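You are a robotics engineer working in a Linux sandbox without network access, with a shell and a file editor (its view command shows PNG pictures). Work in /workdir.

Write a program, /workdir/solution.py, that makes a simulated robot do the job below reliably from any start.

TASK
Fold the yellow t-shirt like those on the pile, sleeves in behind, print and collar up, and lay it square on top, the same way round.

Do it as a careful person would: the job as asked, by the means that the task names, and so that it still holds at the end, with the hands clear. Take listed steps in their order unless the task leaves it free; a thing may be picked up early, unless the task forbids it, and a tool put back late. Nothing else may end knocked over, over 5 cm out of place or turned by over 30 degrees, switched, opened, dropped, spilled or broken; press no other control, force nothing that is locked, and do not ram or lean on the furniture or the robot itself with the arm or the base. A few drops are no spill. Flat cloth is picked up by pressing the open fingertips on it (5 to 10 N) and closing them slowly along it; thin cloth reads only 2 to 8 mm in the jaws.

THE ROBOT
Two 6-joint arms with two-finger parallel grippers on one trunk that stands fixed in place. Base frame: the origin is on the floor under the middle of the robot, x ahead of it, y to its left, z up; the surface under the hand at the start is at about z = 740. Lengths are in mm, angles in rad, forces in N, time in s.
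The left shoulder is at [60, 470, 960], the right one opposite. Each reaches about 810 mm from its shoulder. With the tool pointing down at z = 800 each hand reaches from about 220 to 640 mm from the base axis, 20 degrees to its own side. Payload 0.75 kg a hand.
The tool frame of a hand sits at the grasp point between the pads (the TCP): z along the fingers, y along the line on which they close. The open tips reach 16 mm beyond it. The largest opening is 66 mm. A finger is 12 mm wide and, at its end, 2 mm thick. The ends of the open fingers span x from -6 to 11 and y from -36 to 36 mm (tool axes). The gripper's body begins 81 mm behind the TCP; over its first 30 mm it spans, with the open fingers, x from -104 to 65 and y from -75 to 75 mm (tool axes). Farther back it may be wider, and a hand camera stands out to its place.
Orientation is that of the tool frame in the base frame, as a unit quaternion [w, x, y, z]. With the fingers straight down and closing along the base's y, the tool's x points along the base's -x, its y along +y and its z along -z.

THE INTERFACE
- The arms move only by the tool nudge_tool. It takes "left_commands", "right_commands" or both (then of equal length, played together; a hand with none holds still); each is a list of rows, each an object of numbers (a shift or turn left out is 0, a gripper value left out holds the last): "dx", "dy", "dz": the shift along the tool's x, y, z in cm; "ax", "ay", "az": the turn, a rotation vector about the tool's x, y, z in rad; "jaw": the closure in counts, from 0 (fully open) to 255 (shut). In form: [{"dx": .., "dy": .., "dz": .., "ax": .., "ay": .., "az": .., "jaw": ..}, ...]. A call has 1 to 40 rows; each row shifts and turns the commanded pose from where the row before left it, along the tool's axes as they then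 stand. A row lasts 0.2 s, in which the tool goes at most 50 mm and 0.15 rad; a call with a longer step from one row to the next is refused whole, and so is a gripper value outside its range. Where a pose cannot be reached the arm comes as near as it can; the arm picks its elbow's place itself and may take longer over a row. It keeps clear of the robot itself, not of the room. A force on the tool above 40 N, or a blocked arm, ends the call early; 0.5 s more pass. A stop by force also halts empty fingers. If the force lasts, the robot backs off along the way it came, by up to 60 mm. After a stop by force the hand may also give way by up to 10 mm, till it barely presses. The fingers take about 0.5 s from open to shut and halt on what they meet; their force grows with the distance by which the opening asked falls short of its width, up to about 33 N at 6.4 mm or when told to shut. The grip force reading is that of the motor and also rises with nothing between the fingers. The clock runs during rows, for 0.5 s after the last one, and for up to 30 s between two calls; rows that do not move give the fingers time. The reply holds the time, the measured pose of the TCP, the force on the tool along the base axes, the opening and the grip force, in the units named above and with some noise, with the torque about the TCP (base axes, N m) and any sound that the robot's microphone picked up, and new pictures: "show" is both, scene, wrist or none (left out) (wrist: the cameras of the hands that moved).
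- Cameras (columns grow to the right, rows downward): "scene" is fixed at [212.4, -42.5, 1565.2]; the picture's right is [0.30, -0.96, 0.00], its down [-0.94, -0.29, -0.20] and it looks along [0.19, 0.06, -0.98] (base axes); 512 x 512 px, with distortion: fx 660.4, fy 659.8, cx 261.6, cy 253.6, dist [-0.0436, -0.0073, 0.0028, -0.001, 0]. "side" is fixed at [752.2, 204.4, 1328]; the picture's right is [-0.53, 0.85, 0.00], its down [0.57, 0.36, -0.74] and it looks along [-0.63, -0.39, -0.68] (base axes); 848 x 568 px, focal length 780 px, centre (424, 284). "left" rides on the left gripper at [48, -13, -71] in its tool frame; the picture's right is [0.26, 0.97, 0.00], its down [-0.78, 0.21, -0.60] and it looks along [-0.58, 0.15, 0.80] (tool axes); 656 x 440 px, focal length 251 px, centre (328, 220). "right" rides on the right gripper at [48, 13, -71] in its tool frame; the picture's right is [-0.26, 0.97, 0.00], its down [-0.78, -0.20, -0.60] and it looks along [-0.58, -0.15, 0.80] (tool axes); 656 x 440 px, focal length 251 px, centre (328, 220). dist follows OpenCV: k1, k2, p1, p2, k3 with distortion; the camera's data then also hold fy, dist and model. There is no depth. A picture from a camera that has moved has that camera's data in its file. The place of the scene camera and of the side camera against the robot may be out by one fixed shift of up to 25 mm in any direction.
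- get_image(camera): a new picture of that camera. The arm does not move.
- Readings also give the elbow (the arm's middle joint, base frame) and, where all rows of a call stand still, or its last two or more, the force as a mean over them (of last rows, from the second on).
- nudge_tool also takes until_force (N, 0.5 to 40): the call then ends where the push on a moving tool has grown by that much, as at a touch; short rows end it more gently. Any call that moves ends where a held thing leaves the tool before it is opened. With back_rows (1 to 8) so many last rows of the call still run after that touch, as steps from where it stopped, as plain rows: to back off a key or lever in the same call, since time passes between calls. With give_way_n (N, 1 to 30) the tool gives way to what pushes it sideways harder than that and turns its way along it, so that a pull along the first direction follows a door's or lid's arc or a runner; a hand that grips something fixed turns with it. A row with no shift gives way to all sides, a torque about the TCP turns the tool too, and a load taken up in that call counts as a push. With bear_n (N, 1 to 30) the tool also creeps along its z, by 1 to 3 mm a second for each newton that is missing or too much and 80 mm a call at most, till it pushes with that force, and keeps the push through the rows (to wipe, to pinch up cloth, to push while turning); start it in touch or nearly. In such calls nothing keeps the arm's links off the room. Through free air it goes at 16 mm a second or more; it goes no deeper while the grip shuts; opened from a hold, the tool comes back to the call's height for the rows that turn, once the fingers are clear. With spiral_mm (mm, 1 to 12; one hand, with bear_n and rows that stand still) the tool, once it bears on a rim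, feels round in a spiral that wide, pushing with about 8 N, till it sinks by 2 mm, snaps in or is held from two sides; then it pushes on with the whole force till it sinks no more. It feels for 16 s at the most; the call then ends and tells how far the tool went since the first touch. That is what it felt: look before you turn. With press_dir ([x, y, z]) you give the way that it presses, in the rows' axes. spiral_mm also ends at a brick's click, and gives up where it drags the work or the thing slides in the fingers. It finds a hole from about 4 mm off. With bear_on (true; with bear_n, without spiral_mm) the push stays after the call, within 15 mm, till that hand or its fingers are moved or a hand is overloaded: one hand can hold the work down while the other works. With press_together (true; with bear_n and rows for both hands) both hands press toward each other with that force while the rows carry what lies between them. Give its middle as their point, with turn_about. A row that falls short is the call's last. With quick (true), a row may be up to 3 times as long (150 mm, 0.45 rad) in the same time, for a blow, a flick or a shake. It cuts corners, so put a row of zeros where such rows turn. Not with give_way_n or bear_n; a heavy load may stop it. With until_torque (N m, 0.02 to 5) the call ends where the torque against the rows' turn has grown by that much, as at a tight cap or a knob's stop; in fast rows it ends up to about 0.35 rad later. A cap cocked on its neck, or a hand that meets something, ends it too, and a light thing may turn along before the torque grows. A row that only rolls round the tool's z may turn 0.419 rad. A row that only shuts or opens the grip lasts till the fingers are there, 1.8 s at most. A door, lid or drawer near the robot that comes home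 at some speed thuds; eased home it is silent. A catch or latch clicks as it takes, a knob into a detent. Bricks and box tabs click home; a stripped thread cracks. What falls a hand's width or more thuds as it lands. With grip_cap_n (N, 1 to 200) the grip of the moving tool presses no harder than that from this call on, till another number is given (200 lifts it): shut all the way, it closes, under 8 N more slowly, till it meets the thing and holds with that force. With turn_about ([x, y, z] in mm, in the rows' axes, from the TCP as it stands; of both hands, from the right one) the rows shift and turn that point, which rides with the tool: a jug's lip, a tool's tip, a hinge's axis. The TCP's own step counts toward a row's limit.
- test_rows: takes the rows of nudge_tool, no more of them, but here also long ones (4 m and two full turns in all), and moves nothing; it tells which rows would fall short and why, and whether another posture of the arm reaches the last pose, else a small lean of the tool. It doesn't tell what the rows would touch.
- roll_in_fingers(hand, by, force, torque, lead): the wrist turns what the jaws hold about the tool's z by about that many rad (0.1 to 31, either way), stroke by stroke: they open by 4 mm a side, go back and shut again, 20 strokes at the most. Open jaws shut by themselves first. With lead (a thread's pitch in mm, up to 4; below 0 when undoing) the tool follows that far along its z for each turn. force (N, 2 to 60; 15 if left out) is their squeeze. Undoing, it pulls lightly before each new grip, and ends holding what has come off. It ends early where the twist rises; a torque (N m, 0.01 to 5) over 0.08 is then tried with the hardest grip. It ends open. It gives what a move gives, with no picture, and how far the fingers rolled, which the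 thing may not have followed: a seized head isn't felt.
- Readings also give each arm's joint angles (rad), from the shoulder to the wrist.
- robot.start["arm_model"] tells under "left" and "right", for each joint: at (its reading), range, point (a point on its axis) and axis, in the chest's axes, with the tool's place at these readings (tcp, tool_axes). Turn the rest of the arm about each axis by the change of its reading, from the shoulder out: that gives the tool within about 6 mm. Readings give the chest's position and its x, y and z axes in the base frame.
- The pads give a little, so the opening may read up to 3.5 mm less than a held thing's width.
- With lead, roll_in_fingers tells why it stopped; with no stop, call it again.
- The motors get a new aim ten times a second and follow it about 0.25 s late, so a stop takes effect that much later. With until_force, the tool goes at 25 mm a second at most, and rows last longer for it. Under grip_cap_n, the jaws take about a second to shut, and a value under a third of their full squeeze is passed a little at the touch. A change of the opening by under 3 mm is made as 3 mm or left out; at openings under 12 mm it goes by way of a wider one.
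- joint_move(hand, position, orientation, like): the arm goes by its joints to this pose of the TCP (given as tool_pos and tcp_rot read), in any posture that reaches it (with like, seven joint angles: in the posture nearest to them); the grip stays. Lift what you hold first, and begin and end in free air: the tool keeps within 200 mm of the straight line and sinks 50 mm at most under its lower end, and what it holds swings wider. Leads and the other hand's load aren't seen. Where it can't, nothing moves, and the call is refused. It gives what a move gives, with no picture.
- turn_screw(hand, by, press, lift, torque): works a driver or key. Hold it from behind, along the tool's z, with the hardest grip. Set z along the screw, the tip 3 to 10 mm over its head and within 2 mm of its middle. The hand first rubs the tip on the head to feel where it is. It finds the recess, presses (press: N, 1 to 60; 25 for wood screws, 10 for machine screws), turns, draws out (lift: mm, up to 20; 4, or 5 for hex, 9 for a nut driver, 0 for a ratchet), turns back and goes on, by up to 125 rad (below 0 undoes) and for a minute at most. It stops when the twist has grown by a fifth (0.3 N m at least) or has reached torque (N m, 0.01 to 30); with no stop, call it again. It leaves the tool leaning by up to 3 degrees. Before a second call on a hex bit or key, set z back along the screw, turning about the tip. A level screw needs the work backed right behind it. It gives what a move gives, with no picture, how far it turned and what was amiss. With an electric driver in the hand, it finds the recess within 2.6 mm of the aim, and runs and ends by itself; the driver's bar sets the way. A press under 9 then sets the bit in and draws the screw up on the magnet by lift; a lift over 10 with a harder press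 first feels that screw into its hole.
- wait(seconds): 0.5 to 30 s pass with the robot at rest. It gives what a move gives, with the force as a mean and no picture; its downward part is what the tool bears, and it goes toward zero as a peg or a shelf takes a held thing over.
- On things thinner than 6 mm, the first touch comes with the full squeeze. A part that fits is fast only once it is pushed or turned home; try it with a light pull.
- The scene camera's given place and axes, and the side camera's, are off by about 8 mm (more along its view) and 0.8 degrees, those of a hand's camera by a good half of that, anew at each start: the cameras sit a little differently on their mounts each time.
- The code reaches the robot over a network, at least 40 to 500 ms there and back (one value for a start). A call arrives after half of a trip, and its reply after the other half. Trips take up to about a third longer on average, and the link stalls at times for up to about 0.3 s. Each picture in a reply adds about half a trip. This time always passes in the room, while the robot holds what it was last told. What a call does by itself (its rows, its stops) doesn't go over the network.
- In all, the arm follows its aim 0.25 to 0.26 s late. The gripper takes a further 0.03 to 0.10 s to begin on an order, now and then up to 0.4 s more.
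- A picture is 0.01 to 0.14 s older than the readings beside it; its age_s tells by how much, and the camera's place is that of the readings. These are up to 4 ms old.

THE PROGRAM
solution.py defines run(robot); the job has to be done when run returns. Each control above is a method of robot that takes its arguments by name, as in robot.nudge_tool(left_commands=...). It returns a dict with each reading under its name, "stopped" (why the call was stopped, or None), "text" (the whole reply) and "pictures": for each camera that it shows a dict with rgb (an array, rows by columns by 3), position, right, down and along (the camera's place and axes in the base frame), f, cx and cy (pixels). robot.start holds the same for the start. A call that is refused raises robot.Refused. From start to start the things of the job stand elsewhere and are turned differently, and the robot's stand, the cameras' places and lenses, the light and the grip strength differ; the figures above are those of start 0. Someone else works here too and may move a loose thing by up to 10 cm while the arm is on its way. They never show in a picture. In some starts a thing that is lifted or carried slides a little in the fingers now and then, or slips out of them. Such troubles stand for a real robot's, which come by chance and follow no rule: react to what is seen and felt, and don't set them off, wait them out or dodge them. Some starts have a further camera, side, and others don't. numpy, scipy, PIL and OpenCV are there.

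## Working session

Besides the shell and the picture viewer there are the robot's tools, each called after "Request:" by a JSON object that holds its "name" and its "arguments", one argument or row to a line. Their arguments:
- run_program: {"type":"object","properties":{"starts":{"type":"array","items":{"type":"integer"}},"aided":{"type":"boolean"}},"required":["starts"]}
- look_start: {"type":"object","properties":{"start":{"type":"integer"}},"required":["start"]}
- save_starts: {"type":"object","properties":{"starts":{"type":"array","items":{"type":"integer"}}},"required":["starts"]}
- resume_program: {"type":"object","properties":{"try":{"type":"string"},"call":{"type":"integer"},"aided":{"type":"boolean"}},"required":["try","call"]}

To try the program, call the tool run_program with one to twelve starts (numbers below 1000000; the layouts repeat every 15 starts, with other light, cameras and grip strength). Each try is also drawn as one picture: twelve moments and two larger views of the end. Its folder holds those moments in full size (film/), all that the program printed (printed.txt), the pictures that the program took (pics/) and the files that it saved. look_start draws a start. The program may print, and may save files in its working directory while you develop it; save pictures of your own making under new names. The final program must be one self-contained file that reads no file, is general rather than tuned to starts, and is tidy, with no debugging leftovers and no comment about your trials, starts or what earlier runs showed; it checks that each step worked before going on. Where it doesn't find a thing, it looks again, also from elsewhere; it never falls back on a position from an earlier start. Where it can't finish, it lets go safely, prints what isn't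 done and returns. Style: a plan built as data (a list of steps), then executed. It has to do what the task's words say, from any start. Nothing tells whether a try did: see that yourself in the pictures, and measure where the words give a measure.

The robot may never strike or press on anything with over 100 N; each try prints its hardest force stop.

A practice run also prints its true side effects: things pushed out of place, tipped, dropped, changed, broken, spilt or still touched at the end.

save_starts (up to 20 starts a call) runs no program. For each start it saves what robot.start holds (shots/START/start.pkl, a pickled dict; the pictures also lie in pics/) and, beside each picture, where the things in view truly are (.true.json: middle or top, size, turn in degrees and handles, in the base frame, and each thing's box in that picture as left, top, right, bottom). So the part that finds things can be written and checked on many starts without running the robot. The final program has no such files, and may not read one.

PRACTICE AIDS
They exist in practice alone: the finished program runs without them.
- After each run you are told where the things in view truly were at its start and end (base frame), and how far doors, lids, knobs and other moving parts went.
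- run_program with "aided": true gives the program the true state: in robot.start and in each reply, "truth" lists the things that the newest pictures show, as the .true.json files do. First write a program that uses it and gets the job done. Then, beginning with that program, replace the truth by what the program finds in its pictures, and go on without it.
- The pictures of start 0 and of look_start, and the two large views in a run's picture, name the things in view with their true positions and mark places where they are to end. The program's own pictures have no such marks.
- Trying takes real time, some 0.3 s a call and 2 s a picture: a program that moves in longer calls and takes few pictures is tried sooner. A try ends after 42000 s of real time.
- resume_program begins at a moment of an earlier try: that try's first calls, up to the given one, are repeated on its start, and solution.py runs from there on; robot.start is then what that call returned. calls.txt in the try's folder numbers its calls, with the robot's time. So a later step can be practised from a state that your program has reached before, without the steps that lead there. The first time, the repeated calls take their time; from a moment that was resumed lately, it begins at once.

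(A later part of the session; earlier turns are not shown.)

View /workdir/tmp/m.png

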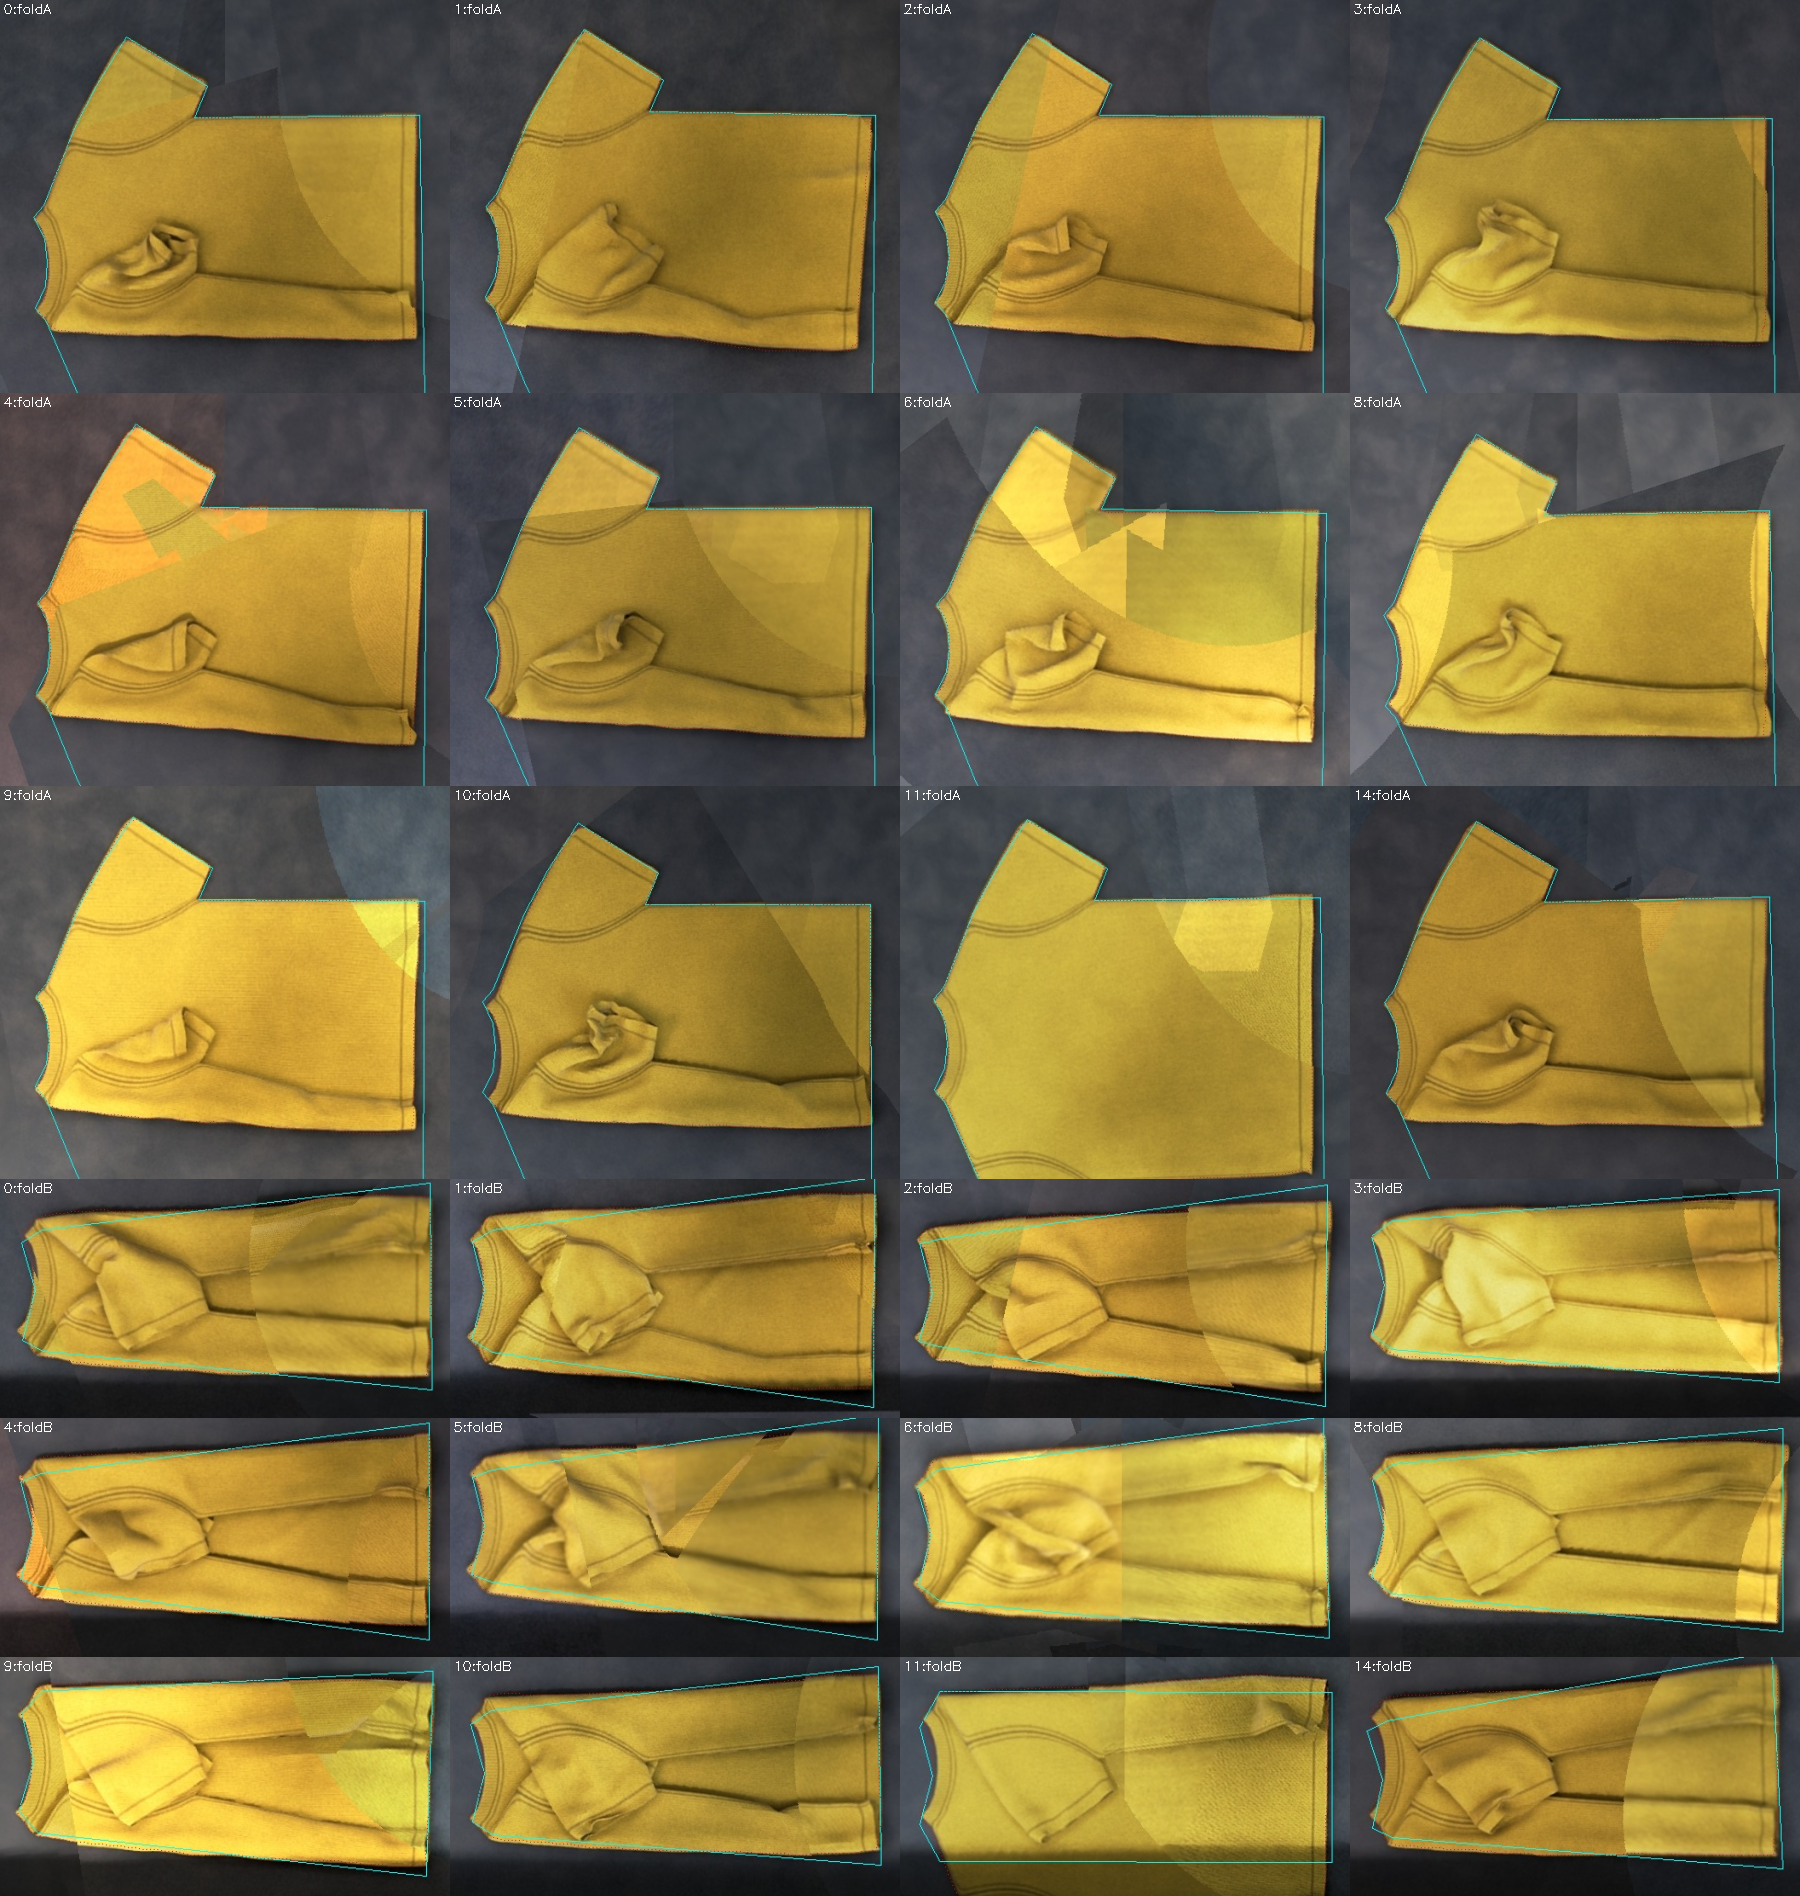

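```bash
cd /workdir; python3 dev/sheet.py 012 A1_left,A2_left,A3_left,B1_left,B2_left,B3_left 5 360 0 1 3 8 9; for s in 0 1 3 8 9; do grep "side_fold>follow" runs/012_start$s/log.txt | cut -c1-200 | sed -n '4p;8p'; done; grep -A12 "TRUTH turned" runs/012_start11/log.txt | cut -c1-220; grep -B4 -A4 '!!' runs/012_start11/log.txt | cut -c1-220
```

```text
#103 t=146 w=612 side_fold>follow>move l [505.6 177.1 750.7 -57.1 -12.1   1.5] e[-4.1 -5.9  2.3] Fz1.8 o2.7 | r [ 438.2 -111.6  749.7   91.2  -21.4    2.6] e[-0.2  1.5  1. ] Fz1.5 o2.5
#158 t=219 w=1217 side_fold>follow>move l [299.6 225.8 758.4  57.6   6.8   1.1] e[-0.6 -6.6  2.9] Fz3.3 o2.3 | r [372.3 -55.1 755.   91.1  25.2  12.3] e[ 5.  -0.5  2.8] Fz2.4 o2.5
#103 t=126 w=456 side_fold>follow>move l [497.4 165.6 756.8 -53.8 -11.6   1.1] e[ 0.3 -8.7  2.7] Fz2.3 o2.2 | r [ 408.8 -106.2  755.5   86.6  -24.4    1.2] e[-0.7  4.   0.1] Fz1.3 o1.7
#161 t=194 w=1005 side_fold>follow>move l [302.3 232.3 765.8  58.3   6.9   1.6] e[ 6.7 -7.   4. ] Fz2.5 o2.8 | r [375.5 -54.8 760.3  90.2  25.5  12.6] e[5.6 3.9 0.6] Fz2.8 o2.4
#99 t=128 w=446 side_fold>follow>move l [522.4 184.1 750.3 -56.3  -7.9   1.7] e[ 1.9 -0.8  4. ] Fz1.6 o2.1 | r [ 437.3 -112.4  751.2   91.2  -21.7    3.4] e[-1.2  6.5  2.6] Fz3.2 o1.6
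#153 t=199 w=1075 side_fold>follow>move l [295.1 240.5 760.4  58.9   3.2   2.7] e[9.2 1.8 0.8] Fz2.0 o2.3 | r [369.2 -56.3 754.9  90.6  25.4  14.7] e[4.6 2.6 2.8] Fz3.7 o2.3
#104 t=143 w=531 side_fold>follow>move l [518.6 181.2 742.6 -56.1 -12.1  -4.4] e[ 2.6 -4.7 -0.7] Fz2.4 o1.9 | r [ 436.2 -109.4  747.9   87.8  -26.3   10.4] e[0.4 6.8 4. ] Fz3.3 o1.9
#175 t=240 w=1571 side_fold>follow>move l [294.6 236.5 752.8  58.    3.1   1.6] e[ 5.8 -9.2  2.6] Fz3.0 o2.2 | r [378.8 -61.4 748.5  88.5  38.8  13.4] e[9.3 2.7 2.7] Fz2.1 o2.7
#104 t=137 w=662 side_fold>follow>move l [509.9 172.5 747.2 -55.8  -9.1   1. ] e[ 1.8 -2.8  1.2] Fz3.9 o3.0 | r [ 426.8 -111.6  746.9   89.4  -24.3    1.2] e[-1.7  5.5  1.2] Fz3.9 o1.9
#163 t=206 w=1214 side_fold>follow>move l [307.4 230.7 755.8  57.9  11.7   1.9] e[ 8.1 -7.7  5.4] Fz3.1 o2.4 | r [370.8 -51.3 747.7  92.7  25.   14.5] e[2.8 3.1 2.9] Fz2.5 o2.2
TRUTH turned calls 87 {'centre': [485.0, 99.0, 742.0], 'top_z': 748.0, 'lies_open': 1.0} [[6.0, -161.0, 742.0], [12.0, 165.0, 742.0], [351.0, 257.0, 742.0], [349.0, -242.0, 742.0], [438.0, 7.0, 742.0]]
A left local [6.2 1.6] 1.4 1.0
A right local [12.2 12.4] 1.2 1.0
#91 t=127 w=322 press>settle>move l [253.9 170.4 762.9 -56.1  -0.4   5.8] e[ 1.9 -5.6  6.4] Fz2.6 o27.6 | r [ 342.  -112.5  763.1   92.1    3.6    0.8] e[1.6 4.5 6.6] Fz2.6 o27.9
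#92 t=128 w=323 press>settle>move l [251.9 175.2 757.  -55.6  -0.6   6.6] e[ 1.9 -6.4  6.8] Fz1.7 o27.6 | r [ 340.  -118.6  756.    91.8    2.6    0. ] e[1.3 3.  5.9] Fz2.0 o27.9
#93 t=129 w=327 press>shift>move l [250.9 176.3 745.1 -55.7  -0.8   6.8] e[ 0.9 -5.4  5.9] Fz1.3 o27.6 | r [ 340.2 -118.7  745.1   91.6    2.8    0.2] e[1.4 2.8 6.1] Fz1.8 o27.9
#94 t=131 w=340 pinch>press>hold l [251.5 175.3 741.7 -55.6  -0.7   6.5] e[ 1.6 -6.9  7. ] Fz13.2 o27.9 | r [ 340.9 -118.7  741.2   91.7    3.     0.2] e[1.9 2.9 7. ] Fz12.6 o27.6
#97 t=138 w=460 grab>pinch>hold l [254.7 177.9 742.5 -54.9  -0.6   6.7] e[ 4.8 -4.3  7. ] Fz8.8 o7.4 | r [ 344.8 -118.7  742.    91.5    3.6    0.3] e[5.8 2.9 7. ] Fz8.3 o2.2
   !! stopped in row 5 (right hand): the held thing left the tool; the commanded pose is now the measured one
#100 t=141 w=510 side_fold>follow>move l [285.1 182.6 793.7 -55.2 -12.    7.2] e[0. 0. 0.] Fz0.8 o2.5 | r [ 350.  -122.6  758.8   91.5   -6.7    0.5] e[0. 0. 0.] Fz-0.1 o0.0
#103 t=143 w=534 side_fold>let_go>hold l [284.5 183.2 793.4 -55.1 -12.    7.3] e[-0.5  0.6 -0.4] Fz0.3 o19.5 | r [ 349.6 -123.5  758.8   91.7   -6.8    0.2] e[-0.4 -0.9  0. ] Fz0.0 o18.9
#106 t=145 w=539 side_fold>let_go>move l [289.5 179.6 833.3 -55.3 -12.9   8.3] e[-5.9  3.2 -9. ] Fz-3.8 o19.5 | r [ 351.  -123.7  798.7   92.1   -7.4   -0.5] e[-4.8 -0.7 -9.7] Fz-3.1 o18.9
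foldA frame [487.2  85.7] 90.8 0.78
#92 t=128 w=323 press>settle>move l [251.9 175.2 757.  -55.6  -0.6   6.6] e[ 1.9 -6.4  6.8] Fz1.7 o27.6 | r [ 340.  -118.6  756.    91.8    2.6    0. ] e[1.3 3.  5.9] Fz2.0 o27.9
#93 t=129 w=327 press>shift>move l [250.9 176.3 745.1 -55.7  -0.8   6.8] e[ 0.9 -5.4  5.9] Fz1.3 o27.6 | r [ 340.2 -118.7  745.1   91.6    2.8    0.2] e[1.4 2.8 6.1] Fz1.8 o27.9
#94 t=131 w=340 pinch>press>hold l [251.5 175.3 741.7 -55.6  -0.7   6.5] e[ 1.6 -6.9  7. ] Fz13.2 o27.9 | r [ 340.9 -118.7  741.2   91.7    3.     0.2] e[1.9 2.9 7. ] Fz12.6 o27.6
#97 t=138 w=460 grab>pinch>hold l [254.7 177.9 742.5 -54.9  -0.6   6.7] e[ 4.8 -4.3  7. ] Fz8.8 o7.4 | r [ 344.8 -118.7  742.    91.5    3.6    0.3] e[5.8 2.9 7. ] Fz8.3 o2.2
   !! stopped in row 5 (right hand): the held thing left the tool; the commanded pose is now the measured one
#100 t=141 w=510 side_fold>follow>move l [285.1 182.6 793.7 -55.2 -12.    7.2] e[0. 0. 0.] Fz0.8 o2.5 | r [ 350.  -122.6  758.8   91.5   -6.7    0.5] e[0. 0. 0.] Fz-0.1 o0.0
#103 t=143 w=534 side_fold>let_go>hold l [284.5 183.2 793.4 -55.1 -12.    7.3] e[-0.5  0.6 -0.4] Fz0.3 o19.5 | r [ 349.6 -123.5  758.8   91.7   -6.8    0.2] e[-0.4 -0.9  0. ] Fz0.0 o18.9
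#106 t=145 w=539 side_fold>let_go>move l [289.5 179.6 833.3 -55.3 -12.9   8.3] e[-5.9  3.2 -9. ] Fz-3.8 o19.5 | r [ 351.  -123.7  798.7   92.1   -7.4   -0.5] e[-4.8 -0.7 -9.7] Fz-3.1 o18.9
foldA frame [487.2  85.7] 90.8 0.78
```

View /workdir/tmp/m.png

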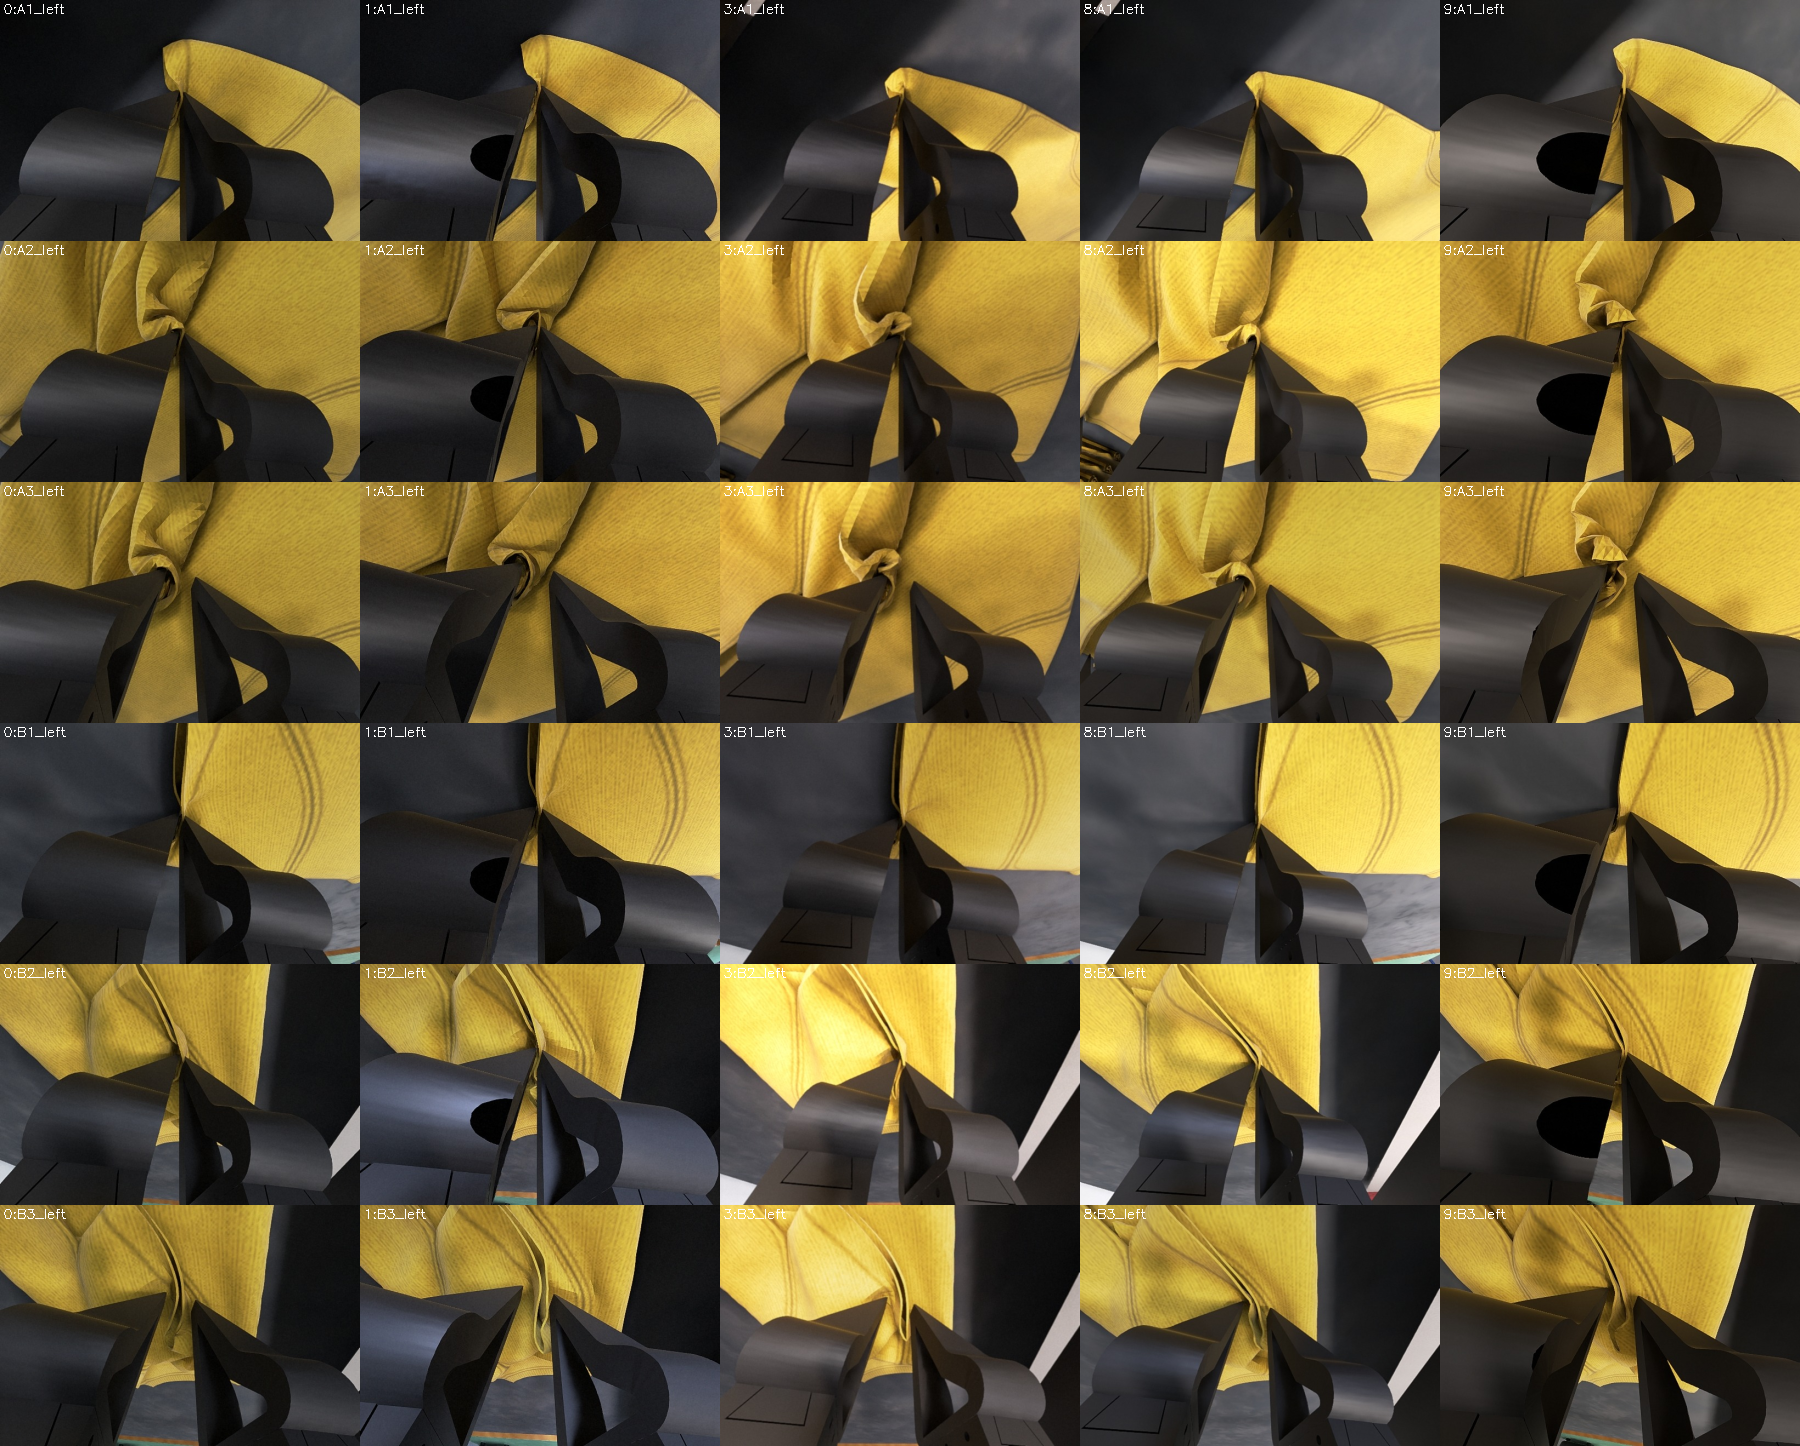

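```bash
cd /workdir; for s in 0 1 2 3 4 5 6 8 9 10 11 14; do echo $s $(grep -h "F right local" runs/012_start$s/log.txt) $(grep "grab>pinch>hold" runs/012_start$s/log.txt | tail -1 | cut -d'[' -f2- | cut -c1-90) $(grep "TRUTH half" runs/012_start$s/log.txt | cut -d'{' -f2 | cut -c1-36) $(grep "half box" runs/012_start$s/log.txt); done; python3 dev/sheet.py 012 Fh_right,F1_right,Fup_right,Fover_right,F2_right 6 300 0 3 4 6 10 14
```

```text
0 F right local [ -1. -24.7] 1.2 0.99 412.2 -0.7 745.3 -87.1 13.2 2.1] e[7.9 5.8 7. ] Fz8.9 o5.5 'centre': [485.0, 23.0, 754.0], 'top half box [389.6 19.1] 2.0 [229.5 184.7 8.8]
1 F right local [ -2. -33.2] 0.4 0.83 401.5 -15.5 743.4 -83.6 13. 2.3] e[6.5 7. 7. ] Fz9.0 o8.8 'centre': [464.0, 15.0, 752.0], 'top half box [376.1 13.8] 6.2 [220.7 191.2 31.2]
2 F right local [ 0.2 -22.2] 2.8 0.75 399.4 -5.6 748.3 -87.3 13. 1.2] e[7.9 3.4 7. ] Fz8.4 o7.0 'centre': [471.0, 16.0, 754.0], 'top half box [383.9 15.6] 0.1 [229.1 173.6 -4.9]
3 F right local [ -0.5 -19.2] -0.2 0.99 414.6 -7.1 747.7 -87.8 21.1 1.6] e[4.9 7.6 7. ] Fz8.4 o8.3 'centre': [479.0, 7.0, 754.0], 'top_ half box [392.7 9.6] 2.8 [231.6 175.8 -7.1]
4 F right local [ 3.7 -24.7] 1.6 0.95 412. -5.9 747.7 -83.3 20.7 3.3] e[9.8 9.7 7. ] Fz7.9 o6.2 'centre': [475.0, 17.0, 753.0], 'top half box [385.3 15. ] 5.3 [233.7 187.7 12. ]
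5 F right local [ -0.8 -28.4] 2.2 0.97 393.4 4.1 746.6 -87.1 13. 1.8] e[ 3.9 10. 7. ] Fz8.9 o3.5 'centre': [472.0, 29.0, 753.0], 'top half box [378.8 27.5] 1.0 [226.4 191.5 25.4]
6 F right local [ 0.7 -27.4] 1.9 0.95 417.8 0.1 747.5 -84.6 9.1 2. ] e[9.2 4. 7. ] Fz7.9 o8.2 'centre': [481.0, 30.0, 753.0], 'top half box [391.1 24.1] 4.0 [223.1 181. 11.9]
8 F right local [ 1.3 10.4] -1.7 0.95 417.5 33.1 745. -88.8 29.1 2.2] e[7. 5.4 7. ] Fz8.2 o7.8 'centre': [484.0, 17.0, 753.0], 'top half box [389.4 13.7] 3.2 [225.6 188.3 -12.6]
9 F right local [ 0.3 -12.7] 4.7 1.0 407.4 13.1 747.2 -84.8 12.8 2.1] e[-1.6 6.8 7. ] Fz8.2 o7.4 'centre': [479.0, 20.0, 752.0], 'top half box [388.2 22.2] 1.0 [237.1 191.2 7.8]
10 F right local [ -0.4 -23.8] 1.6 0.96 409.5 -9.2 749.3 -86.1 15.8 1.9] e[ 6.8 10.5 7. ] Fz9.0 o7.7 'centre': [477.0, 13.0, 753.0], 'top half box [382.1 10.1] 2.6 [233.5 180.6 16.2]
11 F right local [ 20.1 -14.1] 4.6 1.0 405.3 -0.6 744.4 -82.1 20.7 3. ] e[2.9 6.6 7. ] Fz8.8 o5.0 'centre': [475.0, 28.0, 748.0], 'top half box [371.9 9.6] 3.0 [225 185 0]
14 F right local [-0.4 -8.6] 2.7 0.93 411.6 5. 748. -85.4 15.7 1.7] e[3.5 5.3 7. ] Fz8.9 o6.2 'centre': [485.0, 18.0, 753.0], 'top half box [391.9 10.4] 2.4 [234.4 180.4 -5.7]
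```

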